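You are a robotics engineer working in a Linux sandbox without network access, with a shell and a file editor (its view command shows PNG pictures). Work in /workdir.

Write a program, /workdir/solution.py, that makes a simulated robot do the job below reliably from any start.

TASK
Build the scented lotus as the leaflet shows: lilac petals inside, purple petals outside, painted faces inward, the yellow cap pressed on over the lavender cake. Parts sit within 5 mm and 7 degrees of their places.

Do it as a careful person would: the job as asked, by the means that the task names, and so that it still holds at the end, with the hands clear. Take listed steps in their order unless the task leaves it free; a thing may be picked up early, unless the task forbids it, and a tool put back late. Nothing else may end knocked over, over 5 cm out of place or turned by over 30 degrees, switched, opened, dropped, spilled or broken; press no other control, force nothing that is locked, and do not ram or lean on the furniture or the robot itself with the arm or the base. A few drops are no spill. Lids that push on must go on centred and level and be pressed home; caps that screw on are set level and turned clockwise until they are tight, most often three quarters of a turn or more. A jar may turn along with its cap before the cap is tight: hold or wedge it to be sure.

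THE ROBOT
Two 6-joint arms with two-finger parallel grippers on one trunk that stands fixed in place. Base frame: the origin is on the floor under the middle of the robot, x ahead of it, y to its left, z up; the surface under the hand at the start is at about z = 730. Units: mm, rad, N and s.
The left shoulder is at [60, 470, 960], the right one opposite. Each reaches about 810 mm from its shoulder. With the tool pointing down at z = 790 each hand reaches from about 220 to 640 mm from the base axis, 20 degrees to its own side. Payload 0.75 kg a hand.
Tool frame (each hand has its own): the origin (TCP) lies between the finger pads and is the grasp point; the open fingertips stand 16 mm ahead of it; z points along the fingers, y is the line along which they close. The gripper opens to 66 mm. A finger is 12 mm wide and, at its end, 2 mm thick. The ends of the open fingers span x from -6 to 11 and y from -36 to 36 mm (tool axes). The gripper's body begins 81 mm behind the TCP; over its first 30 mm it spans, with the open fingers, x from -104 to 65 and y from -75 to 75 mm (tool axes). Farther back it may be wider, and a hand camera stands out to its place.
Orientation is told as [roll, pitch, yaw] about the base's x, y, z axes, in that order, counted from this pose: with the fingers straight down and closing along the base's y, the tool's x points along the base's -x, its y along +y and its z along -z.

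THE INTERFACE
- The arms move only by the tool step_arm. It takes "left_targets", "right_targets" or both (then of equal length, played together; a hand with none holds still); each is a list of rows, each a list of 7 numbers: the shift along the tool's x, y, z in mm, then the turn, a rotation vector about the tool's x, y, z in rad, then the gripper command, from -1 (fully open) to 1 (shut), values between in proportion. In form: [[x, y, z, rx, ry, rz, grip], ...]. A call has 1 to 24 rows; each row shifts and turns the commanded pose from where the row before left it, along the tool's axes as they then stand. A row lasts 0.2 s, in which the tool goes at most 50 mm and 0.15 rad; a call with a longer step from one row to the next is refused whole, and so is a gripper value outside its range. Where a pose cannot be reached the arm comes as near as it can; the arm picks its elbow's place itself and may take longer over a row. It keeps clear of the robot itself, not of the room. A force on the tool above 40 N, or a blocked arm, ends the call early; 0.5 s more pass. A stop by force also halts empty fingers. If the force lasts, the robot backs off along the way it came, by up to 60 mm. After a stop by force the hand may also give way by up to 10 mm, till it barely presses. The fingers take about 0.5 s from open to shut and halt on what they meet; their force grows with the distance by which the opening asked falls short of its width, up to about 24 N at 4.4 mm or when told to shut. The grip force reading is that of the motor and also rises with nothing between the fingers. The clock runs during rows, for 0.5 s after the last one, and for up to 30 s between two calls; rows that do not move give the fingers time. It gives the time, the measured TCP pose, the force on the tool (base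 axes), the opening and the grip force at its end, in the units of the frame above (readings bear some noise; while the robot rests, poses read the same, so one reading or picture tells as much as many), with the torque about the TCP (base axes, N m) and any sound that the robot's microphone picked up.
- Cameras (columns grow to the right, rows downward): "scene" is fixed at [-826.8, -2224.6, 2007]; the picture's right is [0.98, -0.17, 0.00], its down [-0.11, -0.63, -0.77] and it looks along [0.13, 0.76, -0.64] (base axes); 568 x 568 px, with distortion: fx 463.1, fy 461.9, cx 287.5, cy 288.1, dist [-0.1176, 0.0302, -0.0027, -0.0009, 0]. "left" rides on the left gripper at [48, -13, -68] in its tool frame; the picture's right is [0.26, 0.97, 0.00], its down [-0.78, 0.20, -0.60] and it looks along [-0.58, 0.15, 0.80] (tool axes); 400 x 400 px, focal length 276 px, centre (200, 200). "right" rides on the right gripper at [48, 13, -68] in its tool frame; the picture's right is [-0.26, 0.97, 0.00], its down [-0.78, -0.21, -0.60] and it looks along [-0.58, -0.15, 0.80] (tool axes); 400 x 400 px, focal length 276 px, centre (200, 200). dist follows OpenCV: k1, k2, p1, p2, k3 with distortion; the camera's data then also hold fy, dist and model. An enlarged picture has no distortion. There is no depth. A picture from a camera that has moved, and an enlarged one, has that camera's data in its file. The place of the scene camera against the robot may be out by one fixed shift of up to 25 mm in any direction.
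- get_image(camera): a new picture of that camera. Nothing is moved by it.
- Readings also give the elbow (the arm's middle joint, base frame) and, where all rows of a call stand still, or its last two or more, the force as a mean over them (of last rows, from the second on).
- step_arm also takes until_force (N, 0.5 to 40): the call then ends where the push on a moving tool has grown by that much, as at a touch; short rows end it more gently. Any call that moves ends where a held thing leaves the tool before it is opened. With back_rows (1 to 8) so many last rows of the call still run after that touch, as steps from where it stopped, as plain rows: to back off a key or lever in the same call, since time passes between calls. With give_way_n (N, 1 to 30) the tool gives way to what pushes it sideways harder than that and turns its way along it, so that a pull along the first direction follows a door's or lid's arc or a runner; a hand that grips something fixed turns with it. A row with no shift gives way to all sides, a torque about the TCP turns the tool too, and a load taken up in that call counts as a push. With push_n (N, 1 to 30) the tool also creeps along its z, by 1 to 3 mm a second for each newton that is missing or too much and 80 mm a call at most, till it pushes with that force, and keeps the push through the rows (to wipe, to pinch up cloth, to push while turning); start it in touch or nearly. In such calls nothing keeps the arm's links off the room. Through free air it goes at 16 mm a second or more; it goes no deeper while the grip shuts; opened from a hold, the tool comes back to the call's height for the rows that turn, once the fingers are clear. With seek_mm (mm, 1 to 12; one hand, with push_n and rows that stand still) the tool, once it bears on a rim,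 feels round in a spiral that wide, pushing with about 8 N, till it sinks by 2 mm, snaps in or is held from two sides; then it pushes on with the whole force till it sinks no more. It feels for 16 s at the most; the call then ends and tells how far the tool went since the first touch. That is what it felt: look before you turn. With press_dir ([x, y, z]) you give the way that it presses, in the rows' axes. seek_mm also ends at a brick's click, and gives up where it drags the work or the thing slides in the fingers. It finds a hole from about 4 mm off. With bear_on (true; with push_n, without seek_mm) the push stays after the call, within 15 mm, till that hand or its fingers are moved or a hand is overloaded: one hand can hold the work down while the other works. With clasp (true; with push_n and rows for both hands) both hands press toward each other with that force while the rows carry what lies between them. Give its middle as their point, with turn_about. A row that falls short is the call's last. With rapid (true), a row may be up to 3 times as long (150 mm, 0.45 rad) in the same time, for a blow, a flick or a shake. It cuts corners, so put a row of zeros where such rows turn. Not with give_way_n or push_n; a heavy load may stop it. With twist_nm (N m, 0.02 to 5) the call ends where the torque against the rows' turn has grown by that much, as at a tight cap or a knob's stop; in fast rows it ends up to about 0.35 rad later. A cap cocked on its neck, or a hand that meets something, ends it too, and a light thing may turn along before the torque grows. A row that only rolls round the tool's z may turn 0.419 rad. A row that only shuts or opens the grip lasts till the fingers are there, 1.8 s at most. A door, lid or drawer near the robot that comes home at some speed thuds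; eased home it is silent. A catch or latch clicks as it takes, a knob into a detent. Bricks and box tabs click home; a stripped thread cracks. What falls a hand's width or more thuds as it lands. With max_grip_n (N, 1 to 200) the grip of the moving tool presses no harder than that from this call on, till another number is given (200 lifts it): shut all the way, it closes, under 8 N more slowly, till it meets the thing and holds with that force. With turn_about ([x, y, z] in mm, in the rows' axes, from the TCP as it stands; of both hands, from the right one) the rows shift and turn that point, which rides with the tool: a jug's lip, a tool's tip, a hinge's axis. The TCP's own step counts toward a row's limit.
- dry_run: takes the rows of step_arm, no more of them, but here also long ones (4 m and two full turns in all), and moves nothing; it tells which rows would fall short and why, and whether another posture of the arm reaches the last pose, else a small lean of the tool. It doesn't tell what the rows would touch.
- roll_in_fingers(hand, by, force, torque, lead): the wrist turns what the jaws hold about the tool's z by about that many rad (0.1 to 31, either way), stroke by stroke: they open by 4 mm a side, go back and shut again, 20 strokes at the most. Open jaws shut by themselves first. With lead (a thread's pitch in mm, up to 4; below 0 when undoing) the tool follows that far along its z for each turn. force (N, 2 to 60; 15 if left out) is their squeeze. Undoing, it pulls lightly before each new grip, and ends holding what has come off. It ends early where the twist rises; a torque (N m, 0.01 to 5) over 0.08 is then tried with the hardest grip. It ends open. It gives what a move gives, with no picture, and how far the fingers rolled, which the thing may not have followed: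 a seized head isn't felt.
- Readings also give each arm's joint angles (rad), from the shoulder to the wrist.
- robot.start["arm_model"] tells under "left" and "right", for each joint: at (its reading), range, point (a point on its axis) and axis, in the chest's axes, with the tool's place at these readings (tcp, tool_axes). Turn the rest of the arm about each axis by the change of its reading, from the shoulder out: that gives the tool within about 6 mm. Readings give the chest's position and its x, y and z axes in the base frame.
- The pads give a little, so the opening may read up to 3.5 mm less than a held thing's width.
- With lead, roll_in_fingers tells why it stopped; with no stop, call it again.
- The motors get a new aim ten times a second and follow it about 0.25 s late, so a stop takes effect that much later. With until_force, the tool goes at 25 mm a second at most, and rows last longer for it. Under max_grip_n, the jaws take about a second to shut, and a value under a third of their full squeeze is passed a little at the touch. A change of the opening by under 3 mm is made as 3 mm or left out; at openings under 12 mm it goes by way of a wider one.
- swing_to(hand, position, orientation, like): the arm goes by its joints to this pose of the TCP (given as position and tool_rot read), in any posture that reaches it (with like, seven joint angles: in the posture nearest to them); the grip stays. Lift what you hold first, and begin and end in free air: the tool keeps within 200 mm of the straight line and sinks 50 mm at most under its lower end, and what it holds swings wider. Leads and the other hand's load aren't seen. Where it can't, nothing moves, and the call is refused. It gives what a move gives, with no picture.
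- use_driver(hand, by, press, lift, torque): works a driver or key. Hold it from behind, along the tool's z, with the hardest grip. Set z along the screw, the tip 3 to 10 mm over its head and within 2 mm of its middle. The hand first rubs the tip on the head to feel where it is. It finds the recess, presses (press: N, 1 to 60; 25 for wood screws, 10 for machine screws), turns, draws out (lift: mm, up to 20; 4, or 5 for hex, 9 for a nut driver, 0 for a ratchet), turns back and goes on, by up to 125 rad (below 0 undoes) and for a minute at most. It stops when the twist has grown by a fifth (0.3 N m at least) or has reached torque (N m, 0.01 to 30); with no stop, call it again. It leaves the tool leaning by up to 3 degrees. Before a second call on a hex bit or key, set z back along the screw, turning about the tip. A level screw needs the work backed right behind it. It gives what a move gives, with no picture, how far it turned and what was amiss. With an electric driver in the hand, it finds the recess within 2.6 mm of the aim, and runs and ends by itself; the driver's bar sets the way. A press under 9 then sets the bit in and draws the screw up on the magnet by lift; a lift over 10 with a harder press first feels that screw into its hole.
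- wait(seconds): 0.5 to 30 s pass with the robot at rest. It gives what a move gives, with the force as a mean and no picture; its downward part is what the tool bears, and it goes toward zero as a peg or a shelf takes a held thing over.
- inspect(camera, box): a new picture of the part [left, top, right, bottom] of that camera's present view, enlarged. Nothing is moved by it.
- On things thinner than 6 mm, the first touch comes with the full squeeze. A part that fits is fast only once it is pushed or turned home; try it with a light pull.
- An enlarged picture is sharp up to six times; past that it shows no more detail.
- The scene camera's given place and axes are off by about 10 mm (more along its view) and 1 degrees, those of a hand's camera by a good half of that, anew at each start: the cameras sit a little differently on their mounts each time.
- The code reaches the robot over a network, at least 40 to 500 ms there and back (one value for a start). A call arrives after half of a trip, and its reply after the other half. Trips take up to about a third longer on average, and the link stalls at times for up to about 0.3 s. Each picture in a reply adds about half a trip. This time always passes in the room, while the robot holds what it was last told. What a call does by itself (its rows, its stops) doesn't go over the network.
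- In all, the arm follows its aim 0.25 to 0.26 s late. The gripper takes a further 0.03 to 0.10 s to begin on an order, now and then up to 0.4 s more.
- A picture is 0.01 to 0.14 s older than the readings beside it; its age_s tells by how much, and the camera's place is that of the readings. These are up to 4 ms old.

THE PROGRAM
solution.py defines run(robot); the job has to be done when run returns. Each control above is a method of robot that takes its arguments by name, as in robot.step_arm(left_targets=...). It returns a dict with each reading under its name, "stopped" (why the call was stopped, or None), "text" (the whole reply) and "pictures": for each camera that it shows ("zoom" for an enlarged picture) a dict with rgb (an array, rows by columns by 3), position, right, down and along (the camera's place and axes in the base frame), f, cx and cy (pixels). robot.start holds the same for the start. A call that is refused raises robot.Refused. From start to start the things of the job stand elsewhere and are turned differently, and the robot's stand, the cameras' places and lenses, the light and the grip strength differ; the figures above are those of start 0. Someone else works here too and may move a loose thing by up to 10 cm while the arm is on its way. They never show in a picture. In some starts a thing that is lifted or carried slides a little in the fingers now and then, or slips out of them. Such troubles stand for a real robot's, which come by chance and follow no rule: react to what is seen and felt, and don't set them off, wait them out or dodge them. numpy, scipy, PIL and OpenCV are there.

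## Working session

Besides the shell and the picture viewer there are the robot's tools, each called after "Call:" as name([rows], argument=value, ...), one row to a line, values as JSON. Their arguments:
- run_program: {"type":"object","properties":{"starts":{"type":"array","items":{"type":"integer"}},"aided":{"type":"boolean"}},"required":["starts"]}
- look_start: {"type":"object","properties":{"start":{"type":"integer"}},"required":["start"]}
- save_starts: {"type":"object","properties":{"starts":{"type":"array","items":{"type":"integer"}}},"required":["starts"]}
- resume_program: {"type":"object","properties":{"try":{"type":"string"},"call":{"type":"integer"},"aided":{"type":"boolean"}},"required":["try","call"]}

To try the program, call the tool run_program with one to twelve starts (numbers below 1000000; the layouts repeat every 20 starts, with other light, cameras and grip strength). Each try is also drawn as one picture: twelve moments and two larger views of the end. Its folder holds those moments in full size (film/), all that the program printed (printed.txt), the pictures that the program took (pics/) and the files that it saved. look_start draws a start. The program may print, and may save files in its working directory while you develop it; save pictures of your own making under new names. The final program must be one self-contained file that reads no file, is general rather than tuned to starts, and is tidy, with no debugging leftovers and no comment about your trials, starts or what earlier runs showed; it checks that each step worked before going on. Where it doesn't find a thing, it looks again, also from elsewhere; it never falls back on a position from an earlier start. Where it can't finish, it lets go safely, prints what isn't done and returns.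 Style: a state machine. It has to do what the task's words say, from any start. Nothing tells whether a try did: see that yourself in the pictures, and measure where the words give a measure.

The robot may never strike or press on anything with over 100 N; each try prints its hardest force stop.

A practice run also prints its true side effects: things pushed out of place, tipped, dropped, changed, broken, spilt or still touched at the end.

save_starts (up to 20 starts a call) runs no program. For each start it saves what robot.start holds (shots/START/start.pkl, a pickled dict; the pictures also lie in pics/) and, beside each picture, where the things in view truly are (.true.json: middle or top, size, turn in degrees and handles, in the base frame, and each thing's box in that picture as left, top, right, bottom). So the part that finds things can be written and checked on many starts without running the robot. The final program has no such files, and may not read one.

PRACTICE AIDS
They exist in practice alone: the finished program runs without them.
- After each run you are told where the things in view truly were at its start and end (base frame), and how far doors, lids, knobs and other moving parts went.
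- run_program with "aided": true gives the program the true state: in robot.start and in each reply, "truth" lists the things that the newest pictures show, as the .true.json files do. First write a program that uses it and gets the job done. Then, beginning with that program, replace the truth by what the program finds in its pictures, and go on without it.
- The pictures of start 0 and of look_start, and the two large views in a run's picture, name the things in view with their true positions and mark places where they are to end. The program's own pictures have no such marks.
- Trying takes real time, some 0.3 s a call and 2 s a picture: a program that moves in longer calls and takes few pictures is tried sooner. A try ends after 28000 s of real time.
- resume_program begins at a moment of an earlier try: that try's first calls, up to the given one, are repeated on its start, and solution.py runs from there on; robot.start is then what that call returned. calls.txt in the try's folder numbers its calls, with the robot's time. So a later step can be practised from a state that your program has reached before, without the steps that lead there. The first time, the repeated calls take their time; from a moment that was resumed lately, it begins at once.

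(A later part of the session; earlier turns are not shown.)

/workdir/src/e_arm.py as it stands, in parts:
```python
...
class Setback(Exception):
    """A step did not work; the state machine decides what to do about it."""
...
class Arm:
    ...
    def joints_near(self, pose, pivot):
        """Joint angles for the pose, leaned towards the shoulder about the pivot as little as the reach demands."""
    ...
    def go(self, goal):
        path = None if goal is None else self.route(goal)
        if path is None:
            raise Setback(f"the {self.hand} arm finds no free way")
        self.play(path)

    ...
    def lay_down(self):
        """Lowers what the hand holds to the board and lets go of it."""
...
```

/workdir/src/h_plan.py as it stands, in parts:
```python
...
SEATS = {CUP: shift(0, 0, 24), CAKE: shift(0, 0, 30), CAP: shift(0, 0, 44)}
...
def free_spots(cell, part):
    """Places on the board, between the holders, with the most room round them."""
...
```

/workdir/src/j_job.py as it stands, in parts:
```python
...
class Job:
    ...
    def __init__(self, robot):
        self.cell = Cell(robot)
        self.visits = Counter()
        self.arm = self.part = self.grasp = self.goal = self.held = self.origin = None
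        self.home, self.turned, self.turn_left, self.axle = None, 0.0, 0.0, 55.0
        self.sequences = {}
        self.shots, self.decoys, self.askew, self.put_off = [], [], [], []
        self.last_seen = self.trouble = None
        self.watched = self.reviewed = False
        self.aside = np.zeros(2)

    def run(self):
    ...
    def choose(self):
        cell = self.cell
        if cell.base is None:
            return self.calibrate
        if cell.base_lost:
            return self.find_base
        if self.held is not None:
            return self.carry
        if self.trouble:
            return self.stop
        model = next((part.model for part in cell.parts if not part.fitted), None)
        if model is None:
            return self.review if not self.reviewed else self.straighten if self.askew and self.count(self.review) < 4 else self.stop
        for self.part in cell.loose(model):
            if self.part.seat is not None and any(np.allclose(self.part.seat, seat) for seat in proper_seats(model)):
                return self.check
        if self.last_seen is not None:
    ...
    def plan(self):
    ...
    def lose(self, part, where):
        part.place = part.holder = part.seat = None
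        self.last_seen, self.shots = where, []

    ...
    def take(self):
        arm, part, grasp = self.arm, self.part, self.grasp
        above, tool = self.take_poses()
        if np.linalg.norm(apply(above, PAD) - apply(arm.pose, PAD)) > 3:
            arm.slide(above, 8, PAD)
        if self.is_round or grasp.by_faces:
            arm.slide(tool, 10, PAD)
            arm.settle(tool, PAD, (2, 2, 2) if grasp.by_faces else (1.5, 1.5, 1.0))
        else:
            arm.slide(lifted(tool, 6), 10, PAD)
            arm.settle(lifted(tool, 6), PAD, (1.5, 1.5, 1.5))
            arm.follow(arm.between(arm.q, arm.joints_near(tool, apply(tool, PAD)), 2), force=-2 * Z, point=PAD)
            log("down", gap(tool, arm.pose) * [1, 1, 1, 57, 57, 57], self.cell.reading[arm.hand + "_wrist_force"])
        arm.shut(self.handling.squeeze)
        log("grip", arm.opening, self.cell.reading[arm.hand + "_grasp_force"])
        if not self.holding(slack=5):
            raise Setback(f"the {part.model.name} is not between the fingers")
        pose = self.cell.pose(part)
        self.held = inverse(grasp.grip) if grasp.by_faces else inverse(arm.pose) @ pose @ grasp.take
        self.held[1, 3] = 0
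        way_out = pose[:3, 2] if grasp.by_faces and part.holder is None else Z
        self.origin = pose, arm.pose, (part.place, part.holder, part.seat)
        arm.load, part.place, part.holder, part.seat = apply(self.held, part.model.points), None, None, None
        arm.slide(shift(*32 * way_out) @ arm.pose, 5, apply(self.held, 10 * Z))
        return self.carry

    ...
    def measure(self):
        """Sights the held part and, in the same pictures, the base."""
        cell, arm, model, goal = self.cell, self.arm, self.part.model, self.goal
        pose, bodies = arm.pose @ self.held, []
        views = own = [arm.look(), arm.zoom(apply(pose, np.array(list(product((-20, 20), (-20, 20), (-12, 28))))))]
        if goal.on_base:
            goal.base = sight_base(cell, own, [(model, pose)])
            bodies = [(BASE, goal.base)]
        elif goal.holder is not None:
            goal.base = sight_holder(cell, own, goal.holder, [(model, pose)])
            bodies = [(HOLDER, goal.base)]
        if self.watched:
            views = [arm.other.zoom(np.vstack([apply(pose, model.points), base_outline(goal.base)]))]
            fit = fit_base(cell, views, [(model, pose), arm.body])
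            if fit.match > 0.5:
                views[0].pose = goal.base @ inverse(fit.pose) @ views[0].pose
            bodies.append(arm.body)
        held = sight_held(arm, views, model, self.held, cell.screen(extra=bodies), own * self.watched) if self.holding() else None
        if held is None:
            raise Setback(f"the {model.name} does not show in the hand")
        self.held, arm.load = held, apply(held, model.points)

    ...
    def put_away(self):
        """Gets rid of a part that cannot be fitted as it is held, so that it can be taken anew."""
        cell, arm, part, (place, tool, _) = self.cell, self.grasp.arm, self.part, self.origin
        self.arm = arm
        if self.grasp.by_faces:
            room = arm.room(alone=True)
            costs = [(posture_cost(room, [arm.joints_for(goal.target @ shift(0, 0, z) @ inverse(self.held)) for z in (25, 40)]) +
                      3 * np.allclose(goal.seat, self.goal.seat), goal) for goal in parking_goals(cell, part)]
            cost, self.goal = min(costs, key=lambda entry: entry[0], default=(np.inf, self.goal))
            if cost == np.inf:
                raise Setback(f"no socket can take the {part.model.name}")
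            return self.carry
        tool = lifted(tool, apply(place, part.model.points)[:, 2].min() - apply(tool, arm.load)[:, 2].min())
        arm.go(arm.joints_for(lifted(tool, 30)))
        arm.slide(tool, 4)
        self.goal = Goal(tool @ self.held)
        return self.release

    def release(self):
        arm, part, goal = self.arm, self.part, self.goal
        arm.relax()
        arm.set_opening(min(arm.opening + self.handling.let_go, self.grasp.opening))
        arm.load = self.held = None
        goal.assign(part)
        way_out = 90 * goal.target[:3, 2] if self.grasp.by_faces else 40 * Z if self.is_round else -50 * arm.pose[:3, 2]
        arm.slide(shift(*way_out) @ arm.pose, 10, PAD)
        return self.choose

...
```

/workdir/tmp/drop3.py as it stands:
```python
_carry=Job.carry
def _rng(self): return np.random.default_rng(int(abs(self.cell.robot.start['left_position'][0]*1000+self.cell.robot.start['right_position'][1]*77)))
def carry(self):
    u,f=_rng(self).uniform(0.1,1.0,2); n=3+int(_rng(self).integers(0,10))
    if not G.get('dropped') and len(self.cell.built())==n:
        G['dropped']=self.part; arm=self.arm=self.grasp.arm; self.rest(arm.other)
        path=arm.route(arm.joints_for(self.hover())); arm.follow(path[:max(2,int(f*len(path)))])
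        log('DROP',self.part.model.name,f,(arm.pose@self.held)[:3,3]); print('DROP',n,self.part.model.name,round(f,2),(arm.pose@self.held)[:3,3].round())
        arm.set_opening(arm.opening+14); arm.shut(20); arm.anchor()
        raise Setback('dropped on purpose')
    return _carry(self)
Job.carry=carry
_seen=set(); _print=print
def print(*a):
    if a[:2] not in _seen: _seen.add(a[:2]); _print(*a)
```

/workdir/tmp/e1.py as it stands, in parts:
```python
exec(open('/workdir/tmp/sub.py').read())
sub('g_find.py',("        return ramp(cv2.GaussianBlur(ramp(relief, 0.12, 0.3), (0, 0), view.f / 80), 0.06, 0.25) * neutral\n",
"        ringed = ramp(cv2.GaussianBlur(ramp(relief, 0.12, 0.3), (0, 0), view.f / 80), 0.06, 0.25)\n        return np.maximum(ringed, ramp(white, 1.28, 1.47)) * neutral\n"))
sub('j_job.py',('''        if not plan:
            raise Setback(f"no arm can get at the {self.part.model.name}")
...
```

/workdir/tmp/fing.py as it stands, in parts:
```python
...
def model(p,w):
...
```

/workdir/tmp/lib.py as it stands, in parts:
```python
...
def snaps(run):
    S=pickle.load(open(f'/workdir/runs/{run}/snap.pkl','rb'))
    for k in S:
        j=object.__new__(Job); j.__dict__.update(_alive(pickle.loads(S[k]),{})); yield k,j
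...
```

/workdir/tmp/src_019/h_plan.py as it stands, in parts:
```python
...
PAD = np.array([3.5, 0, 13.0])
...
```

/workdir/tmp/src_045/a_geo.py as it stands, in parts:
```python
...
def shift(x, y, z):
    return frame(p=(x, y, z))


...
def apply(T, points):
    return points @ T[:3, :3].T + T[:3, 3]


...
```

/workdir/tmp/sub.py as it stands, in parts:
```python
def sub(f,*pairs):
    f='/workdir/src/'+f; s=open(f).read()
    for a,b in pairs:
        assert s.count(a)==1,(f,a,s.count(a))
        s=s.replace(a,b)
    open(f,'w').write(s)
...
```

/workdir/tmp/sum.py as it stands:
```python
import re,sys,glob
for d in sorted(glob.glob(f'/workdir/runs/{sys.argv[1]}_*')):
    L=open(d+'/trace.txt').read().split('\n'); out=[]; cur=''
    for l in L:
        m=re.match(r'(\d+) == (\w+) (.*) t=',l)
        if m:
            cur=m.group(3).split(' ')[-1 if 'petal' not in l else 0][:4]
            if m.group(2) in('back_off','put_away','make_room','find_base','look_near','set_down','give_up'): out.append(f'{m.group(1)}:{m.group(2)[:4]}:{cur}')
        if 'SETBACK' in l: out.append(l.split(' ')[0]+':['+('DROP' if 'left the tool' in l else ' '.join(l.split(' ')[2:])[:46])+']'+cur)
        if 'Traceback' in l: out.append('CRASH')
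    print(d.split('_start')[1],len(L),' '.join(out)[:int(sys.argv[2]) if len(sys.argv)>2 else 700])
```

Call:
run_program(starts=[120,121,122,123,125,132])

```text
start 120: the program ran to its end; ended at 101 s after 55 calls; force stops 0; side effects: none; picture: runs/050_start120/film.png
truly, at the start (base frame, mm): scent cup middle [455.0, 189.0, 752.0], turned 164.0 degrees; lavender cake middle [514.0, 219.0, 754.0], turned 73.0 degrees; lilac petal middle [308.0, 255.0, 810.0], turned -90.0 degrees; lilac petal middle [368.0, 292.0, 810.0], turned -90.0 degrees; lilac petal middle [428.0, 329.0, 810.0], turned -90.0 degrees; lilac petal middle [488.0, 366.0, 810.0], turned -90.0 degrees; lilac petal middle [548.0, 403.0, 810.0], turned -90.0 degrees; purple petal middle [301.0, -195.0, 825.0], turned -90.0 degrees; purple petal middle [361.0, -232.0, 825.0], turned -90.0 degrees; purple petal middle [421.0, -269.0, 825.0], turned -90.0 degrees; purple petal middle [481.0, -306.0, 825.0], turned -90.0 degrees; purple petal middle [541.0, -343.0, 825.0], turned -90.0 degrees; flower heart cap middle [329.0, -321.0, 754.0], turned -47.0 degrees; lotus base middle [465.0, 30.0, 764.0], turned -90.0 degrees; grey craft board middle [430.0, 30.0, 744.0], turned -90.0 degrees; scented lotus leaflet middle [731.0, 67.0, 863.0], turned -87.0 degrees
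truly, at the end (base frame, mm): scent cup middle [455.0, 189.0, 752.0], turned 164.0 degrees; lavender cake middle [514.0, 219.0, 754.0], turned 73.0 degrees; lilac petal middle [308.0, 255.0, 810.0], turned -90.0 degrees; lilac petal middle [368.0, 292.0, 810.0], turned -90.0 degrees; lilac petal middle [428.0, 329.0, 810.0], turned -90.0 degrees; lilac petal middle [488.0, 366.0, 810.0], turned -90.0 degrees; lilac petal middle [548.0, 403.0, 810.0], turned -90.0 degrees; purple petal middle [301.0, -195.0, 825.0], turned -90.0 degrees; purple petal middle [361.0, -232.0, 825.0], turned -90.0 degrees; purple petal middle [421.0, -269.0, 825.0], turned -90.0 degrees; purple petal middle [481.0, -306.0, 825.0], turned -90.0 degrees; purple petal middle [541.0, -343.0, 825.0], turned -90.0 degrees; flower heart cap middle [329.0, -321.0, 754.0], turned -47.0 degrees; lotus base middle [465.0, 30.0, 764.0], turned -90.0 degrees; grey craft board middle [430.0, 30.0, 744.0], turned -90.0 degrees; scented lotus leaflet middle [731.0, 67.0, 863.0], turned -87.0 degrees
Traceback (most recent call last):
  File "solution.py", line 2554, in run
    job.run()
    ~~~~~~~^^
  File "solution.py", line 1843, in run
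    state = state()
  File "solution.py", line 1935, in plan
    plan = plan_across(cell, part, part.place, [self.goal])
  File "solution.py", line 1471, in plan_across
    takes, middle, detours = side_takes(cell, part, source, True), part.model.middle, []
                             ~~~~~~~~~~^^^^^^^^^^^^^^^^^^^^^^^^^^
  File "solution.py", line 1432, in side_takes
    cost += 1.5 * (opening < wide) + (model not in SEATS) * abs(grip[2, 3] - model.waist) / 40
                                                                             ^^^^^^^^^^^
AttributeError: 'Round' object has no attribute 'waist'
last: del not in SEATS) * abs(grip[2, 3] - model.waist) / 40
                                                                             ^^^^^^^^^^^
AttributeError: 'Round' object has no attribute 'waist'
 built 0

start 121: the program ran to its end; ended at 104 s after 56 calls; force stops 0; side effects: none; picture: runs/050_start121/film.png
truly, at the start (base frame, mm): scent cup middle [314.0, 340.0, 752.0], turned -128.0 degrees; lavender cake middle [349.0, 220.0, 754.0], turned -21.0 degrees; lilac petal middle [308.0, 255.0, 810.0], turned -90.0 degrees; lilac petal middle [368.0, 292.0, 810.0], turned -90.0 degrees; lilac petal middle [428.0, 329.0, 810.0], turned -90.0 degrees; lilac petal middle [488.0, 366.0, 810.0], turned -90.0 degrees; lilac petal middle [548.0, 403.0, 810.0], turned -90.0 degrees; purple petal middle [301.0, -195.0, 825.0], turned -90.0 degrees; purple petal middle [361.0, -232.0, 825.0], turned -90.0 degrees; purple petal middle [421.0, -269.0, 825.0], turned -90.0 degrees; purple petal middle [481.0, -306.0, 825.0], turned -90.0 degrees; purple petal middle [541.0, -343.0, 825.0], turned -90.0 degrees; flower heart cap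 middle [465.0, -132.0, 754.0], turned -61.0 degrees; lotus base middle [465.0, 30.0, 764.0], turned -90.0 degrees; grey craft board middle [430.0, 30.0, 744.0], turned -90.0 degrees; scented lotus leaflet middle [742.0, 122.0, 863.0], turned -89.0 degrees
truly, at the end (base frame, mm): scent cup middle [314.0, 340.0, 752.0], turned -128.0 degrees; lavender cake middle [349.0, 220.0, 754.0], turned -21.0 degrees; lilac petal middle [308.0, 255.0, 810.0], turned -90.0 degrees; lilac petal middle [368.0, 292.0, 810.0], turned -90.0 degrees; lilac petal middle [428.0, 329.0, 810.0], turned -90.0 degrees; purple petal middle [301.0, -195.0, 825.0], turned -90.0 degrees; purple petal middle [361.0, -232.0, 825.0], turned -90.0 degrees; purple petal middle [421.0, -269.0, 825.0], turned -90.0 degrees; purple petal middle [481.0, -306.0, 825.0], turned -90.0 degrees; purple petal middle [541.0, -343.0, 825.0], turned -90.0 degrees; flower heart cap middle [465.0, -132.0, 754.0], turned -61.0 degrees; grey craft board middle [430.0, 30.0, 744.0], turned -90.0 degrees; lotus base middle [465.0, 30.0, 764.0], turned -90.0 degrees
Traceback (most recent call last):
  File "solution.py", line 2554, in run
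    job.run()
    ~~~~~~~^^
  File "solution.py", line 1843, in run
    state = state()
  File "solution.py", line 1935, in plan
    plan = plan_across(cell, part, part.place, [self.goal])
  File "solution.py", line 1471, in plan_across
    takes, middle, detours = side_takes(cell, part, source, True), part.model.middle, []
                             ~~~~~~~~~~^^^^^^^^^^^^^^^^^^^^^^^^^^
  File "solution.py", line 1432, in side_takes
    cost += 1.5 * (opening < wide) + (model not in SEATS) * abs(grip[2, 3] - model.waist) / 40
                                                                             ^^^^^^^^^^^
AttributeError: 'Round' object has no attribute 'waist'
last: del not in SEATS) * abs(grip[2, 3] - model.waist) / 40
                                                                             ^^^^^^^^^^^
AttributeError: 'Round' object has no attribute 'waist'
 built 0

start 122: the program ran to its end; ended at 124 s after 54 calls; force stops 0; side effects: none; picture: runs/050_start122/film.png
truly, at the start (base frame, mm): scent cup middle [506.0, 282.0, 752.0], turned 91.0 degrees; lavender cake middle [584.0, 333.0, 754.0], turned -136.0 degrees; lilac petal middle [358.0, 305.0, 810.0], turned -90.0 degrees; lilac petal middle [418.0, 342.0, 810.0], turned -90.0 degrees; lilac petal middle [478.0, 379.0, 810.0], turned -90.0 degrees; lilac petal middle [538.0, 416.0, 810.0], turned -90.0 degrees; lilac petal middle [598.0, 453.0, 810.0], turned -90.0 degrees; purple petal middle [351.0, -145.0, 825.0], turned -90.0 degrees; purple petal middle [411.0, -182.0, 825.0], turned -90.0 degrees; purple petal middle [471.0, -219.0, 825.0], turned -90.0 degrees; purple petal middle [531.0, -256.0, 825.0], turned -90.0 degrees; purple petal middle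 [591.0, -293.0, 825.0], turned -90.0 degrees; flower heart cap middle [472.0, -75.0, 754.0], turned 153.0 degrees; grey craft board middle [480.0, 80.0, 744.0], turned -90.0 degrees; lotus base middle [515.0, 80.0, 764.0], turned -90.0 degrees
truly, at the end (base frame, mm): scent cup middle [506.0, 282.0, 752.0], turned 91.0 degrees; lavender cake middle [584.0, 333.0, 754.0], turned -136.0 degrees; lilac petal middle [358.0, 305.0, 810.0], turned -90.0 degrees; lilac petal middle [418.0, 342.0, 810.0], turned -90.0 degrees; lilac petal middle [478.0, 379.0, 810.0], turned -90.0 degrees; lilac petal middle [538.0, 416.0, 810.0], turned -90.0 degrees; lilac petal middle [598.0, 453.0, 810.0], turned -90.0 degrees; purple petal middle [351.0, -145.0, 825.0], turned -90.0 degrees; purple petal middle [411.0, -182.0, 825.0], turned -90.0 degrees; purple petal middle [471.0, -219.0, 825.0], turned -90.0 degrees; purple petal middle [531.0, -256.0, 825.0], turned -90.0 degrees; purple petal middle [591.0, -293.0, 825.0], turned -90.0 degrees; flower heart cap middle [472.0, -75.0, 754.0], turned 153.0 degrees; lotus base middle [515.0, 80.0, 764.0], turned -90.0 degrees; grey craft board middle [480.0, 80.0, 744.0], turned -90.0 degrees; scented lotus leaflet middle [793.0, 1.0, 863.0], turned -98.0 degrees
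Traceback (most recent call last):
  File "solution.py", line 2554, in run
    job.run()
    ~~~~~~~^^
  File "solution.py", line 1843, in run
    state = state()
  File "solution.py", line 1935, in plan
    plan = plan_across(cell, part, part.place, [self.goal])
  File "solution.py", line 1471, in plan_across
    takes, middle, detours = side_takes(cell, part, source, True), part.model.middle, []
                             ~~~~~~~~~~^^^^^^^^^^^^^^^^^^^^^^^^^^
  File "solution.py", line 1432, in side_takes
    cost += 1.5 * (opening < wide) + (model not in SEATS) * abs(grip[2, 3] - model.waist) / 40
                                                                             ^^^^^^^^^^^
AttributeError: 'Round' object has no attribute 'waist'
last: del not in SEATS) * abs(grip[2, 3] - model.waist) / 40
                                                                             ^^^^^^^^^^^
AttributeError: 'Round' object has no attribute 'waist'
 built 0

start 123: the program ran to its end; ended at 110 s after 53 calls; force stops 0; side effects: none; picture: runs/050_start123/film.png
truly, at the start (base frame, mm): scent cup middle [288.0, 85.0, 752.0], turned 139.0 degrees; lavender cake middle [363.0, 182.0, 754.0], turned 166.0 degrees; lilac petal middle [308.0, 255.0, 810.0], turned -90.0 degrees; lilac petal middle [368.0, 292.0, 810.0], turned -90.0 degrees; lilac petal middle [428.0, 329.0, 810.0], turned -90.0 degrees; lilac petal middle [488.0, 366.0, 810.0], turned -90.0 degrees; lilac petal middle [548.0, 403.0, 810.0], turned -90.0 degrees; purple petal middle [301.0, -195.0, 825.0], turned -90.0 degrees; purple petal middle [361.0, -232.0, 825.0], turned -90.0 degrees; purple petal middle [421.0, -269.0, 825.0], turned -90.0 degrees; purple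 petal middle [481.0, -306.0, 825.0], turned -90.0 degrees; purple petal middle [541.0, -343.0, 825.0], turned -90.0 degrees; flower heart cap middle [575.0, -206.0, 754.0], turned -27.0 degrees; lotus base middle [465.0, 30.0, 764.0], turned -90.0 degrees; grey craft board middle [430.0, 30.0, 744.0], turned -90.0 degrees
truly, at the end (base frame, mm): scent cup middle [288.0, 85.0, 752.0], turned 139.0 degrees; lavender cake middle [363.0, 182.0, 754.0], turned 166.0 degrees; lilac petal middle [368.0, 292.0, 810.0], turned -90.0 degrees; lilac petal middle [428.0, 329.0, 810.0], turned -90.0 degrees; lilac petal middle [488.0, 366.0, 810.0], turned -90.0 degrees; lilac petal middle [548.0, 403.0, 810.0], turned -90.0 degrees; purple petal middle [301.0, -195.0, 825.0], turned -90.0 degrees; purple petal middle [361.0, -232.0, 825.0], turned -90.0 degrees; purple petal middle [421.0, -269.0, 825.0], turned -90.0 degrees; purple petal middle [481.0, -306.0, 825.0], turned -90.0 degrees; purple petal middle [541.0, -343.0, 825.0], turned -90.0 degrees; flower heart cap middle [575.0, -206.0, 754.0], turned -27.0 degrees; grey craft board middle [430.0, 30.0, 744.0], turned -90.0 degrees; lotus base middle [465.0, 30.0, 764.0], turned -90.0 degrees
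Traceback (most recent call last):
  File "solution.py", line 2554, in run
    job.run()
    ~~~~~~~^^
  File "solution.py", line 1843, in run
    state = state()
  File "solution.py", line 1935, in plan
    plan = plan_across(cell, part, part.place, [self.goal])
  File "solution.py", line 1471, in plan_across
    takes, middle, detours = side_takes(cell, part, source, True), part.model.middle, []
                             ~~~~~~~~~~^^^^^^^^^^^^^^^^^^^^^^^^^^
  File "solution.py", line 1432, in side_takes
    cost += 1.5 * (opening < wide) + (model not in SEATS) * abs(grip[2, 3] - model.waist) / 40
                                                                             ^^^^^^^^^^^
AttributeError: 'Round' object has no attribute 'waist'
last: del not in SEATS) * abs(grip[2, 3] - model.waist) / 40
                                                                             ^^^^^^^^^^^
AttributeError: 'Round' object has no attribute 'waist'
 built 0

start 125: the program ran to its end; ended at 103 s after 57 calls; force stops 0; side effects: none; picture: runs/050_start125/film.png
truly, at the start (base frame, mm): scent cup middle [596.0, 365.0, 752.0], turned 36.0 degrees; lavender cake middle [446.0, 266.0, 754.0], turned 36.0 degrees; lilac petal middle [308.0, 305.0, 810.0], turned -90.0 degrees; lilac petal middle [368.0, 342.0, 810.0], turned -90.0 degrees; lilac petal middle [428.0, 379.0, 810.0], turned -90.0 degrees; lilac petal middle [487.0, 416.0, 810.0], turned -90.0 degrees; lilac petal middle [548.0, 453.0, 810.0], turned -90.0 degrees; purple petal middle [301.0, -145.0, 825.0], turned -90.0 degrees; purple petal middle [361.0, -182.0, 825.0], turned -90.0 degrees; purple petal middle [421.0, -219.0, 825.0], turned -90.0 degrees; purple petal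 middle [481.0, -256.0, 825.0], turned -90.0 degrees; purple petal middle [541.0, -293.0, 825.0], turned -90.0 degrees; flower heart cap middle [382.0, -109.0, 754.0], turned 110.0 degrees; lotus base middle [465.0, 80.0, 764.0], turned -90.0 degrees; grey craft board middle [430.0, 80.0, 744.0], turned -90.0 degrees
truly, at the end (base frame, mm): scent cup middle [596.0, 365.0, 752.0], turned 36.0 degrees; lavender cake middle [446.0, 266.0, 754.0], turned 36.0 degrees; lilac petal middle [308.0, 305.0, 810.0], turned -90.0 degrees; lilac petal middle [368.0, 342.0, 810.0], turned -90.0 degrees; lilac petal middle [428.0, 379.0, 810.0], turned -90.0 degrees; lilac petal middle [487.0, 416.0, 810.0], turned -90.0 degrees; lilac petal middle [548.0, 453.0, 810.0], turned -90.0 degrees; purple petal middle [301.0, -145.0, 825.0], turned -90.0 degrees; purple petal middle [361.0, -182.0, 825.0], turned -90.0 degrees; purple petal middle [421.0, -219.0, 825.0], turned -90.0 degrees; purple petal middle [481.0, -256.0, 825.0], turned -90.0 degrees; purple petal middle [541.0, -293.0, 825.0], turned -90.0 degrees; flower heart cap middle [382.0, -109.0, 754.0], turned 110.0 degrees; lotus base middle [465.0, 80.0, 764.0], turned -90.0 degrees; grey craft board middle [430.0, 80.0, 744.0], turned -90.0 degrees; scented lotus leaflet middle [756.0, 15.0, 863.0], turned -88.0 degrees
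Traceback (most recent call last):
  File "solution.py", line 2554, in run
    job.run()
    ~~~~~~~^^
  File "solution.py", line 1843, in run
    state = state()
  File "solution.py", line 1935, in plan
    plan = plan_across(cell, part, part.place, [self.goal])
  File "solution.py", line 1471, in plan_across
    takes, middle, detours = side_takes(cell, part, source, True), part.model.middle, []
                             ~~~~~~~~~~^^^^^^^^^^^^^^^^^^^^^^^^^^
  File "solution.py", line 1432, in side_takes
    cost += 1.5 * (opening < wide) + (model not in SEATS) * abs(grip[2, 3] - model.waist) / 40
                                                                             ^^^^^^^^^^^
AttributeError: 'Round' object has no attribute 'waist'
last: del not in SEATS) * abs(grip[2, 3] - model.waist) / 40
                                                                             ^^^^^^^^^^^
AttributeError: 'Round' object has no attribute 'waist'
 built 0

start 132: the program ran to its end; ended at 101 s after 55 calls; force stops 0; side effects: none; picture: runs/050_start132/film.png
truly, at the start (base frame, mm): scent cup middle [485.0, 452.0, 749.0], turned 17.0 degrees; lavender cake middle [498.0, 228.0, 754.0], turned -152.0 degrees; lilac petal middle [308.0, 255.0, 810.0], turned -90.0 degrees; lilac petal middle [368.0, 292.0, 810.0], turned -90.0 degrees; lilac petal middle [428.0, 329.0, 810.0], turned -90.0 degrees; lilac petal middle [488.0, 366.0, 810.0], turned -90.0 degrees; lilac petal middle [548.0, 403.0, 810.0], turned -90.0 degrees; purple petal middle [301.0, -195.0, 825.0], turned -90.0 degrees; purple petal middle [361.0, -232.0, 825.0], turned -90.0 degrees; purple petal middle [421.0, -269.0, 825.0], turned -90.0 degrees; purple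 petal middle [481.0, -306.0, 825.0], turned -90.0 degrees; purple petal middle [541.0, -343.0, 825.0], turned -90.0 degrees; flower heart cap middle [449.0, -197.0, 754.0], turned 68.0 degrees; lotus base middle [465.0, 30.0, 764.0], turned -90.0 degrees; grey craft board middle [430.0, 30.0, 744.0], turned -90.0 degrees; scented lotus leaflet middle [765.0, 43.0, 863.0], turned -85.0 degrees
truly, at the end (base frame, mm): scent cup middle [485.0, 452.0, 749.0], turned 17.0 degrees; lavender cake middle [498.0, 228.0, 754.0], turned -152.0 degrees; lilac petal middle [308.0, 255.0, 810.0], turned -90.0 degrees; lilac petal middle [368.0, 292.0, 810.0], turned -90.0 degrees; lilac petal middle [428.0, 329.0, 810.0], turned -90.0 degrees; lilac petal middle [488.0, 366.0, 810.0], turned -90.0 degrees; lilac petal middle [548.0, 403.0, 810.0], turned -90.0 degrees; purple petal middle [301.0, -195.0, 825.0], turned -90.0 degrees; purple petal middle [361.0, -232.0, 825.0], turned -90.0 degrees; purple petal middle [421.0, -269.0, 825.0], turned -90.0 degrees; purple petal middle [481.0, -306.0, 825.0], turned -90.0 degrees; purple petal middle [541.0, -343.0, 825.0], turned -90.0 degrees; lotus base middle [465.0, 30.0, 764.0], turned -90.0 degrees; grey craft board middle [430.0, 30.0, 744.0], turned -90.0 degrees
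Traceback (most recent call last):
  File "solution.py", line 2554, in run
    job.run()
    ~~~~~~~^^
  File "solution.py", line 1843, in run
    state = state()
  File "solution.py", line 1935, in plan
    plan = plan_across(cell, part, part.place, [self.goal])
  File "solution.py", line 1471, in plan_across
    takes, middle, detours = side_takes(cell, part, source, True), part.model.middle, []
                             ~~~~~~~~~~^^^^^^^^^^^^^^^^^^^^^^^^^^
  File "solution.py", line 1432, in side_takes
    cost += 1.5 * (opening < wide) + (model not in SEATS) * abs(grip[2, 3] - model.waist) / 40
                                                                             ^^^^^^^^^^^
AttributeError: 'Round' object has no attribute 'waist'
last: del not in SEATS) * abs(grip[2, 3] - model.waist) / 40
                                                                             ^^^^^^^^^^^
AttributeError: 'Round' object has no attribute 'waist'
 built 0
```

```bash
cd /workdir && python3 - <<'E'
exec(open('tmp/sub.py').read())
sub('h_plan.py',('(model not in SEATS) * abs(grip[2, 3] - model.waist) / 40','abs(apply(grip, PAD)[2] - model.middle[2]) / 40'))
E
cat > tmp/smoke.py <<'E'
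exec(open('tmp/lib.py').read())
import time
for run in sys.argv[1:] or ['049_start128']:
  for k,j in snaps(run):
    if k[1] in('plan',):
        j.shots=[]; j.__dict__.setdefault('put_off',[]); t=time.time(); n=j.plan().__name__
        print(k[0],j.part.model.name[:4],n,j.grasp and (j.grasp.arm.hand[0],round(float(j.grasp.cost),1),j.grasp.opening),round(time.time()-t),end=' | ')
E
python3 tmp/smoke.py; ./build.sh "$(cat tmp/drop3.py)"
```

```text
55 scen approach ('l', 2.2, 61.0) 5 | 96 lave approach ('l', 1.8, 49.0) 4 | 129 yell approach ('l', 0.8, 66.0) 8 | 151 lila approach ('l', 0.7, 34) 0 | 202 lila approach ('l', 1.0, 34) 0 | 246 lila approach ('l', 3.7, np.float64(60.4)) 3 | 263 lila approach ('l', 7.7, np.float64(60.4)) 0 | 289 lila approach ('l', 0.3, 34) 0 | 344 lila approach ('l', 1.1, 34) 0 | 393 lila approach ('l', 0.7, 34) 0 | 444 lila approach ('l', 0.4, 34) 0 | 481 purp approach ('r', 2.6, 34) 0 | 535 purp approach ('r', 2.7, 34) 0 | 592 purp approach ('r', 2.6, 34) 0 | 643 purp approach ('r', 2.6, 34) 0 | 697 purp approach ('r', 0.5, 34) 0 | 2574 solution.py
```

Call:
run_program(starts=[120,121,122,123,125,132])

```text
start 120: the program ran to its end; ended at 1441 s after 740 calls; force stops 0; side effects: none; picture: runs/051_start120/film.png
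truly, at the start (base frame, mm): scent cup middle [455.0, 189.0, 752.0], turned 164.0 degrees; lavender cake middle [514.0, 219.0, 754.0], turned 73.0 degrees; lilac petal middle [308.0, 255.0, 810.0], turned -90.0 degrees; lilac petal middle [368.0, 292.0, 810.0], turned -90.0 degrees; lilac petal middle [428.0, 329.0, 810.0], turned -90.0 degrees; lilac petal middle [488.0, 366.0, 810.0], turned -90.0 degrees; lilac petal middle [548.0, 403.0, 810.0], turned -90.0 degrees; purple petal middle [301.0, -195.0, 825.0], turned -90.0 degrees; purple petal middle [361.0, -232.0, 825.0], turned -90.0 degrees; purple petal middle [421.0, -269.0, 825.0], turned -90.0 degrees; purple petal middle [481.0, -306.0, 825.0], turned -90.0 degrees; purple petal middle [541.0, -343.0, 825.0], turned -90.0 degrees; flower heart cap middle [329.0, -321.0, 754.0], turned -47.0 degrees; lotus base middle [465.0, 30.0, 764.0], turned -90.0 degrees; grey craft board middle [430.0, 30.0, 744.0], turned -90.0 degrees; scented lotus leaflet middle [731.0, 67.0, 863.0], turned -87.0 degrees
truly, at the end (base frame, mm): scent cup middle [462.0, 22.0, 776.0], turned -175.0 degrees; lilac petal middle [417.0, 54.0, 833.0], turned 55.0 degrees; lilac petal middle [418.0, -11.0, 833.0], turned 127.0 degrees; lilac petal middle [480.0, -30.0, 833.0], turned -161.0 degrees; lilac petal middle [517.0, 22.0, 833.0], turned -89.0 degrees; lilac petal middle [478.0, 74.0, 833.0], turned -17.0 degrees; purple petal middle [348.0, 20.0, 835.0], turned 91.0 degrees; purple petal middle [425.0, 129.0, 835.0], turned 19.0 degrees; purple petal middle [553.0, 90.0, 835.0], turned -53.0 degrees; purple petal middle [555.0, -44.0, 835.0], turned -125.0 degrees; purple petal middle [428.0, -87.0, 835.0],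 turned 163.0 degrees; flower heart cap middle [462.0, 22.0, 798.0], turned -107.0 degrees
DROP 11 purple petal 0.79 [ 429. -121.  791.]
Setback: dropped on purpose None
Setback: the purple petal is not between the fingers None
The lotus is built.
last: 738 == stop purple petal t=1434 built 13

start 121: the program ran to its end; ended at 1750 s after 859 calls; force stops 0; side effects: none; picture: runs/051_start121/film.png
truly, at the start (base frame, mm): scent cup middle [314.0, 340.0, 752.0], turned -128.0 degrees; lavender cake middle [349.0, 220.0, 754.0], turned -21.0 degrees; lilac petal middle [308.0, 255.0, 810.0], turned -90.0 degrees; lilac petal middle [368.0, 292.0, 810.0], turned -90.0 degrees; lilac petal middle [428.0, 329.0, 810.0], turned -90.0 degrees; lilac petal middle [488.0, 366.0, 810.0], turned -90.0 degrees; lilac petal middle [548.0, 403.0, 810.0], turned -90.0 degrees; purple petal middle [301.0, -195.0, 825.0], turned -90.0 degrees; purple petal middle [361.0, -232.0, 825.0], turned -90.0 degrees; purple petal middle [421.0, -269.0, 825.0], turned -90.0 degrees; purple petal middle [481.0, -306.0, 825.0], turned -90.0 degrees; purple petal middle [541.0, -343.0, 825.0], turned -90.0 degrees; flower heart cap middle [465.0, -132.0, 754.0], turned -61.0 degrees; lotus base middle [465.0, 30.0, 764.0], turned -90.0 degrees; grey craft board middle [430.0, 30.0, 744.0], turned -90.0 degrees; scented lotus leaflet middle [742.0, 122.0, 863.0], turned -89.0 degrees
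truly, at the end (base frame, mm): scent cup middle [461.0, 24.0, 776.0], turned -43.0 degrees; lilac petal middle [416.0, 55.0, 833.0], turned 54.0 degrees; lilac petal middle [416.0, -9.0, 833.0], turned 126.0 degrees; lilac petal middle [478.0, -28.0, 833.0], turned -162.0 degrees; lilac petal middle [516.0, 23.0, 833.0], turned -90.0 degrees; lilac petal middle [477.0, 76.0, 833.0], turned -18.0 degrees; purple petal middle [347.0, 22.0, 835.0], turned 90.0 degrees; purple petal middle [553.0, 90.0, 835.0], turned -54.0 degrees; purple petal middle [425.0, 131.0, 835.0], turned 18.0 degrees; purple petal middle [553.0, -43.0, 835.0], turned -126.0 degrees; purple petal middle [427.0, -85.0, 835.0], turned 162.0 degrees; flower heart cap middle [461.0, 24.0, 798.0], turned -91.0 degrees
Setback: the left arm cannot reach along its line None
Setback: the right arm was stopped: stopped in row 8 (right hand): the held thing left the tool; the commanded pose is  None
DROP 9 purple petal 0.82 [397. -94. 795.]
Setback: dropped on purpose None
The lotus is built.
last: 857 == stop purple petal t=1741 built 13

start 122: the program ran to its end; ended at 1815 s after 759 calls; force stops 0; side effects: none; picture: runs/051_start122/film.png
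truly, at the start (base frame, mm): scent cup middle [506.0, 282.0, 752.0], turned 91.0 degrees; lavender cake middle [584.0, 333.0, 754.0], turned -136.0 degrees; lilac petal middle [358.0, 305.0, 810.0], turned -90.0 degrees; lilac petal middle [418.0, 342.0, 810.0], turned -90.0 degrees; lilac petal middle [478.0, 379.0, 810.0], turned -90.0 degrees; lilac petal middle [538.0, 416.0, 810.0], turned -90.0 degrees; lilac petal middle [598.0, 453.0, 810.0], turned -90.0 degrees; purple petal middle [351.0, -145.0, 825.0], turned -90.0 degrees; purple petal middle [411.0, -182.0, 825.0], turned -90.0 degrees; purple petal middle [471.0, -219.0, 825.0], turned -90.0 degrees; purple petal middle [531.0, -256.0, 825.0], turned -90.0 degrees; purple petal middle [591.0, -293.0, 825.0], turned -90.0 degrees; flower heart cap middle [472.0, -75.0, 754.0], turned 153.0 degrees; grey craft board middle [480.0, 80.0, 744.0], turned -90.0 degrees; lotus base middle [515.0, 80.0, 764.0], turned -90.0 degrees
truly, at the end (base frame, mm): scent cup middle [515.0, 75.0, 776.0], turned -71.0 degrees; lilac petal middle [470.0, 43.0, 833.0], turned 126.0 degrees; lilac petal middle [470.0, 107.0, 833.0], turned 54.0 degrees; lilac petal middle [531.0, 23.0, 833.0], turned -162.0 degrees; lilac petal middle [569.0, 74.0, 833.0], turned -90.0 degrees; lilac petal middle [531.0, 127.0, 833.0], turned -18.0 degrees; purple petal middle [401.0, 75.0, 835.0], turned 90.0 degrees; purple petal middle [479.0, 183.0, 835.0], turned 18.0 degrees; purple petal middle [606.0, 142.0, 835.0], turned -54.0 degrees; purple petal middle [606.0, 8.0, 835.0], turned -126.0 degrees; purple petal middle [480.0, -33.0, 835.0], turned 162.0 degrees; flower heart cap middle [515.0, 75.0, 798.0], turned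 -129.0 degrees
DROP 3 lilac petal 0.49 [418. 207. 822.]
Setback: dropped on purpose None
The lotus is built.
last: 757 == stop purple petal t=1805 built 13

start 123: the program ran to its end; ended at 1439 s after 632 calls; force stops 0; side effects: none; picture: runs/051_start123/film.png
truly, at the start (base frame, mm): scent cup middle [288.0, 85.0, 752.0], turned 139.0 degrees; lavender cake middle [363.0, 182.0, 754.0], turned 166.0 degrees; lilac petal middle [308.0, 255.0, 810.0], turned -90.0 degrees; lilac petal middle [368.0, 292.0, 810.0], turned -90.0 degrees; lilac petal middle [428.0, 329.0, 810.0], turned -90.0 degrees; lilac petal middle [488.0, 366.0, 810.0], turned -90.0 degrees; lilac petal middle [548.0, 403.0, 810.0], turned -90.0 degrees; purple petal middle [301.0, -195.0, 825.0], turned -90.0 degrees; purple petal middle [361.0, -232.0, 825.0], turned -90.0 degrees; purple petal middle [421.0, -269.0, 825.0], turned -90.0 degrees; purple petal middle [481.0, -306.0, 825.0], turned -90.0 degrees; purple petal middle [541.0, -343.0, 825.0], turned -90.0 degrees; flower heart cap middle [575.0, -206.0, 754.0], turned -27.0 degrees; lotus base middle [465.0, 30.0, 764.0], turned -90.0 degrees; grey craft board middle [430.0, 30.0, 744.0], turned -90.0 degrees
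truly, at the end (base frame, mm): scent cup middle [464.0, 28.0, 776.0], turned -56.0 degrees; lilac petal middle [481.0, -24.0, 833.0], turned -162.0 degrees; lilac petal middle [519.0, 28.0, 833.0], turned -90.0 degrees; lilac petal middle [481.0, 80.0, 833.0], turned -18.0 degrees; lilac petal middle [420.0, 60.0, 833.0], turned 54.0 degrees; lilac petal middle [420.0, -4.0, 833.0], turned 126.0 degrees; purple petal middle [557.0, -38.0, 835.0], turned -126.0 degrees; purple petal middle [351.0, 28.0, 835.0], turned 90.0 degrees; purple petal middle [418.0, -269.0, 825.0], turned -90.0 degrees; purple petal middle [478.0, -306.0, 825.0], turned -90.0 degrees; purple petal middle [538.0, -343.0, 825.0], turned -90.0 degrees; flower heart cap middle [464.0, 28.0, 798.0], turned 166.0 degrees
DROP 9 purple petal 0.56 [ 352. -145.  803.]
Setback: dropped on purpose None
Setback: the purple petal does not show in the hand None
Not done: a purple petal is not built in; a purple petal is not built in; a purple petal is not built in; a purple petal is not built in
last: 629 == stop purple petal t=1427 built 9

start 125: the program ran to its end; ended at 1473 s after 758 calls; force stops 0; side effects: none; picture: runs/051_start125/film.png
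truly, at the start (base frame, mm): scent cup middle [596.0, 365.0, 752.0], turned 36.0 degrees; lavender cake middle [446.0, 266.0, 754.0], turned 36.0 degrees; lilac petal middle [308.0, 305.0, 810.0], turned -90.0 degrees; lilac petal middle [368.0, 342.0, 810.0], turned -90.0 degrees; lilac petal middle [428.0, 379.0, 810.0], turned -90.0 degrees; lilac petal middle [487.0, 416.0, 810.0], turned -90.0 degrees; lilac petal middle [548.0, 453.0, 810.0], turned -90.0 degrees; purple petal middle [301.0, -145.0, 825.0], turned -90.0 degrees; purple petal middle [361.0, -182.0, 825.0], turned -90.0 degrees; purple petal middle [421.0, -219.0, 825.0], turned -90.0 degrees; purple petal middle [481.0, -256.0, 825.0], turned -90.0 degrees; purple petal middle [541.0, -293.0, 825.0], turned -90.0 degrees; flower heart cap middle [382.0, -109.0, 754.0], turned 110.0 degrees; lotus base middle [465.0, 80.0, 764.0], turned -90.0 degrees; grey craft board middle [430.0, 80.0, 744.0], turned -90.0 degrees
truly, at the end (base frame, mm): scent cup middle [466.0, 73.0, 776.0], turned 15.0 degrees; lilac petal middle [421.0, 42.0, 833.0], turned 126.0 degrees; lilac petal middle [422.0, 106.0, 833.0], turned 54.0 degrees; lilac petal middle [483.0, 21.0, 833.0], turned -162.0 degrees; lilac petal middle [521.0, 74.0, 833.0], turned -90.0 degrees; lilac petal middle [483.0, 126.0, 833.0], turned -18.0 degrees; purple petal middle [352.0, 73.0, 835.0], turned 90.0 degrees; purple petal middle [430.0, 182.0, 835.0], turned 18.0 degrees; purple petal middle [558.0, 141.0, 835.0], turned -54.0 degrees; purple petal middle [558.0, 7.0, 835.0], turned -126.0 degrees; purple petal middle [431.0, -35.0, 835.0], turned 162.0 degrees; flower heart cap middle [466.0, 73.0, 798.0], turned 110.0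 degrees
DROP 3 lilac petal 0.73 [392. 166. 848.]
Setback: dropped on purpose None
Setback: the purple petal does not show in the hand None
The lotus is built.
last: 756 == stop purple petal t=1466 built 13

start 132: the program ran to its end; ended at 817 s after 435 calls; force stops 0; side effects: none; picture: runs/051_start132/film.png
truly, at the start (base frame, mm): scent cup middle [485.0, 452.0, 749.0], turned 17.0 degrees; lavender cake middle [498.0, 228.0, 754.0], turned -152.0 degrees; lilac petal middle [308.0, 255.0, 810.0], turned -90.0 degrees; lilac petal middle [368.0, 292.0, 810.0], turned -90.0 degrees; lilac petal middle [428.0, 329.0, 810.0], turned -90.0 degrees; lilac petal middle [488.0, 366.0, 810.0], turned -90.0 degrees; lilac petal middle [548.0, 403.0, 810.0], turned -90.0 degrees; purple petal middle [301.0, -195.0, 825.0], turned -90.0 degrees; purple petal middle [361.0, -232.0, 825.0], turned -90.0 degrees; purple petal middle [421.0, -269.0, 825.0], turned -90.0 degrees; purple petal middle [481.0, -306.0, 825.0], turned -90.0 degrees; purple petal middle [541.0, -343.0, 825.0], turned -90.0 degrees; flower heart cap middle [449.0, -197.0, 754.0], turned 68.0 degrees; lotus base middle [465.0, 30.0, 764.0], turned -90.0 degrees; grey craft board middle [430.0, 30.0, 744.0], turned -90.0 degrees; scented lotus leaflet middle [765.0, 43.0, 863.0], turned -85.0 degrees
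truly, at the end (base frame, mm): scent cup middle [456.0, 33.0, 776.0], turned 67.0 degrees; lilac petal middle [474.0, -19.0, 833.0], turned -161.0 degrees; lilac petal middle [511.0, 34.0, 833.0], turned -89.0 degrees; lilac petal middle [473.0, 85.0, 833.0], turned -17.0 degrees; lilac petal middle [357.0, 58.0, 758.0], turned 101.0 degrees; lilac petal middle [412.0, 65.0, 833.0], turned 55.0 degrees; purple petal middle [298.0, -195.0, 825.0], turned -90.0 degrees; purple petal middle [358.0, -232.0, 825.0], turned -90.0 degrees; purple petal middle [418.0, -269.0, 825.0], turned -90.0 degrees; purple petal middle [478.0, -306.0, 825.0], turned -90.0 degrees; purple petal middle [538.0, -343.0, 825.0], turned -90.0 degrees; flower heart cap middle [456.0, 33.0, 798.0], turned 75.0 degrees
DROP 6 lilac petal 0.99 [418.  69. 840.]
Setback: dropped on purpose None
Setback: no arm can get at the lilac petal None
Not done: a lilac petal is not built in; a purple petal is not built in; a purple petal is not built in; a purple petal is not built in; a purple petal is not built in; a purple petal is not built in
last: 434 == stop lilac petal t=813 built 7
```

```bash
cd /workdir && python3 tmp/sum.py 051 420; echo; grep -B9 "cannot reach along" runs/051_start121/trace.txt | cut -c1-200 | head -12; echo; grep -B7 "left the tool" runs/051_start121/trace.txt | cut -c1-200 | head -9; echo; grep -B8 "does not show" runs/051_start125/trace.txt | cut -c1-200 | head -20; echo;  sed -n '/DROP/,+32p' runs/051_start123/trace.txt | cut -c1-200
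```

```text
120 634 323:back:lila 569:[dropped on purpose]purp 571:look:purp 590:[the purple petal is not between the fingers]purp 607:set_:purp
121 781 82:back:cup 83:[the left arm cannot reach along its line]cup 85:put_:cup 296:[DROP]lila 299:find:lila 323:back:lila 516:[dropped on purpose]purp 518:look:purp 540:put_:purp 559:set_:purp 611:back:purp 666:back:purp 683:back:purp 696:back:purp
122 641 167:[dropped on purpose]lila 169:look:lila 197:back:lila 236:set_:lila
123 594 456:[dropped on purpose]purp 465:[the purple petal does not show in the hand]purp 475:[the purple petal does not show in the hand]purp 484:[the purple petal does not show in the hand]purp 493:[the purple petal does not show in the hand]purp 502:[the purple petal does not show in the hand]purp 511:[the purple petal does not show in the hand]purp 520:[the purple petal does not show in the hand]purp 529:[the purple peta
125 639 170:[dropped on purpose]lila 172:look:lila 534:[the purple petal does not show in the hand]purp
132 410 138:back:cap 179:back:lila 188:back:lila 348:[dropped on purpose]lila 350:look:lila 418:make:lila 418:[no arm can get at the lilac petal]lila 419:make:lila 419:[no arm can get at the lilac petal]lila 420:make:lila 420:[no arm can get at the lilac petal]lila 421:make:lila 421:[no arm can get at the lilac petal]lila 422:make:lila 422:[no arm can get at the lilac petal]lila 423:make:lila 423:[no arm can get at the lilac

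78 == press scent cup t=156
79 lower -2 0 [ 1.5 -0.2  5.8] [-3.5  4.6 11.5] 40.00 None
80 lower -2 4 [ 1.3  0.2 -2. ] [-5.7  5.9  8.9] 40.00 None
82 base 0.77 547 [ 0.5  0.6 -2.4  0.1  0.1  0.1]
82 held 0.76 509 [ 0.  -0.3 -6.  -0.4 -1.2  0. ]
82 held again 0.81 537 [-0.1  0.1 -4.6 -0.   8.2  0. ]
82 held final 0.74 530 [ 0.4  0.1 -0.3 -0.3  0.4  0. ]
82 pressed [ 0.6 -0.6  3.1] [-8.8  0.1 56.3]
82 == back_off scent cup t=159
83 SETBACK the left arm cannot reach along its line

285 == choose lilac petal t=573
285 == turn_base lilac petal t=573
287 stroke right [-0.2  0.1 -1. ] [ 0.8 -0.6 -0.2] 2.48
289 base 0.68 574 [ 2.8 -0.5 -1.1 -0.1  0.1 -0.1]
292 leg 29.80 [-0.6 -0.2 -0.2  0.3 -0.1  0.2] [8.9, 16.1, 1.0] [-0.15, 0.1, 0.02]
293 leg 30.40 [ 4.3 -3.8 -1.2 -0.7 -0.6  0.8] [-2.2, -10.6, 7.7] [0.2, -0.07, 0.25]
294 leg 31.20 [ 3.  -4.5 -3.6 -0.9  0.   0.7] [-4.8, -16.0, 9.0] [0.24, 0.04, 0.23]
296 SETBACK the right arm was stopped: stopped in row 8 (right hand): the held thing left the tool; the commanded pose is now the measured one

529 lower -2 0 [-0.5  0.2  0.4] [ 6.5 -4.   9.4] 3.00 None
530 lower -2 4 [-2.3  0.6  0.6] [ 4.2 -3.1 10.6] 3.00 None
531 lower -2 8 [-3.   0.4  0.4] [ 2.4 -1.2 14.8] 3.00 None
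533 base 0.73 558 [-0.   0.4 -1.6 -0.1  0.3 -0. ]
534 base 0.70 230 [-0.6  0.9  0.2 -0.   0.2 -0.2]
534 held 0.53 132 [-5.   0.  -3.1  0.  -2.7  0. ]
534 held again 0.61 91 [ 2.5 -0.   4.1  0.   1.3  0. ]
534 held final 0.40 253 [ 3.   3.   0.5 -1.4  1.7  0.9]
534 SETBACK the purple petal does not show in the hand

453 DROP purple petal 0.56 [ 352.1 -145.2  802.8]
456 SETBACK dropped on purpose
456 == recover purple petal t=1035
457 == choose purple petal t=1036
457 == carry purple petal t=1036
459 == post_lookout purple petal t=1043
462 lookout True [0.  0.5 0.8] -0.89
462 == align purple petal t=1052
464 base 0.66 457 [-0.2  0.1 -0.3  0.1  0.4  0.3]
465 base 0.68 223 [-1.7  0.3  1.1  0.1  0.1 -0.2]
465 held 0.17 156 [ 0.9  0.   2.5 -0.   0.9 -0. ]
465 held again 0.46 129 [-33.4  -0.  -12.1   0.  -23.7  -0. ]
465 held final 0.39 248 [-0.6 -2.2 -1.7  1.1 -0.5 -0.1]
465 SETBACK the purple petal does not show in the hand
465 == recover purple petal t=1052
467 == choose purple petal t=1061
467 == carry purple petal t=1061
470 == post_lookout purple petal t=1070
472 lookout True [-0.4  0.6  0.7] -0.74
472 == align purple petal t=1076
474 base 0.67 462 [-1.   0.2 -0.8  0.1  0.4  0.1]
475 base 0.59 269 [-1.6 -0.6  0.1 -0.  -0.1 -0.4]
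475 held 0.24 177 [-3.7  0.   9.3 -0.  -2.1 -0. ]
475 held again 0.41 155 [-35.4  -0.  -11.4   0.  -26.4  -0. ]
475 held final 0.38 261 [-2.1 -3.  -1.4  1.9 -0.2 -0.7]
475 SETBACK the purple petal does not show in the hand
475 == recover purple petal t=1076
477 == choose purple petal t=1085
477 == carry purple petal t=1085
479 == post_lookout purple petal t=1092
481 lookout True [0.  0.5 0.8] -0.88
481 == align purple petal t=1097
483 base 0.68 447 [ 0.9 -0.4  0.2  0.1  0.4 -0.1]
```

```bash
cd /workdir && python3 - <<'E'
exec(open('tmp/sub.py').read())
sub('j_job.py',
('''        self.watched = self.reviewed = False
''','''        self.watched = self.reviewed = False
        self.blind_looks = 0
'''),
('''        if self.held is not None:
            return self.carry
        if self.trouble:''','''        if self.held is not None:
            return self.carry if self.blind_looks < 4 else self.lay_aside
        if self.trouble:'''),
('''        self.held[1, 3] = 0
''','''        self.held[1, 3] = self.blind_looks = 0
'''),
('''        if held is None:
            raise Setback(f"the {model.name} does not show''','''        if held is None:
            self.blind_looks += 1
            raise Setback(f"the {model.name} does not show'''),
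('''            if cost == np.inf:
                raise Setback(f"no socket can take the {part.model.name}")
            return self.carry
''','''            return self.carry if cost < np.inf else self.lay_aside
'''),
('''    def release(self):''','''    def lay_aside(self):
        """Lets go of the held part on a free spot of the board, where it is then looked for anew."""
        arm, room = self.grasp.arm, self.grasp.arm.room()
        points = apply(arm.pose, arm.load)
        lowest = np.r_[points.mean(0)[:2], points[:, 2].min()]
        for spot in free_spots(self.cell, self.part):
            q = arm.joints_near(shift(*spot + 50 * Z - lowest) @ arm.pose, spot + 60 * Z)
            if q is not None and room(q) > 15:
                arm.go(q)
                self.held = None
                self.lose(self.part, spot)
                arm.lay_down()
                return self.choose
        raise Setback(f"there is no room to lay the {self.part.model.name} down")

    def release(self):'''))
E
grep -n "def lay_down" -A12 src/e_arm.py
```

```text
264:    def lay_down(self):
265-        """Lowers what the hand holds to the board and lets go of it."""
266-        drop = apply(self.pose, self.load)[:, 2].min() - self.cell.rig.level
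267-        room, path = self.room(), self.line(self.pose, lifted(self.pose, -drop), 6, PAD) or []
268-        path = list(takewhile(lambda q: room(q) > 0, path))
269-        if path:
270-            self.follow(path)
271-        self.set_opening(min(self.opening + 12, 66))
272-        self.load = None
273-        self.slide(self.pose @ shift(0, 0, -70), 10, PAD)
274-
275-    def set_opening(self, width):
276-        self.grip = float(np.clip(1 - width / 33.0, -1, 1))
```

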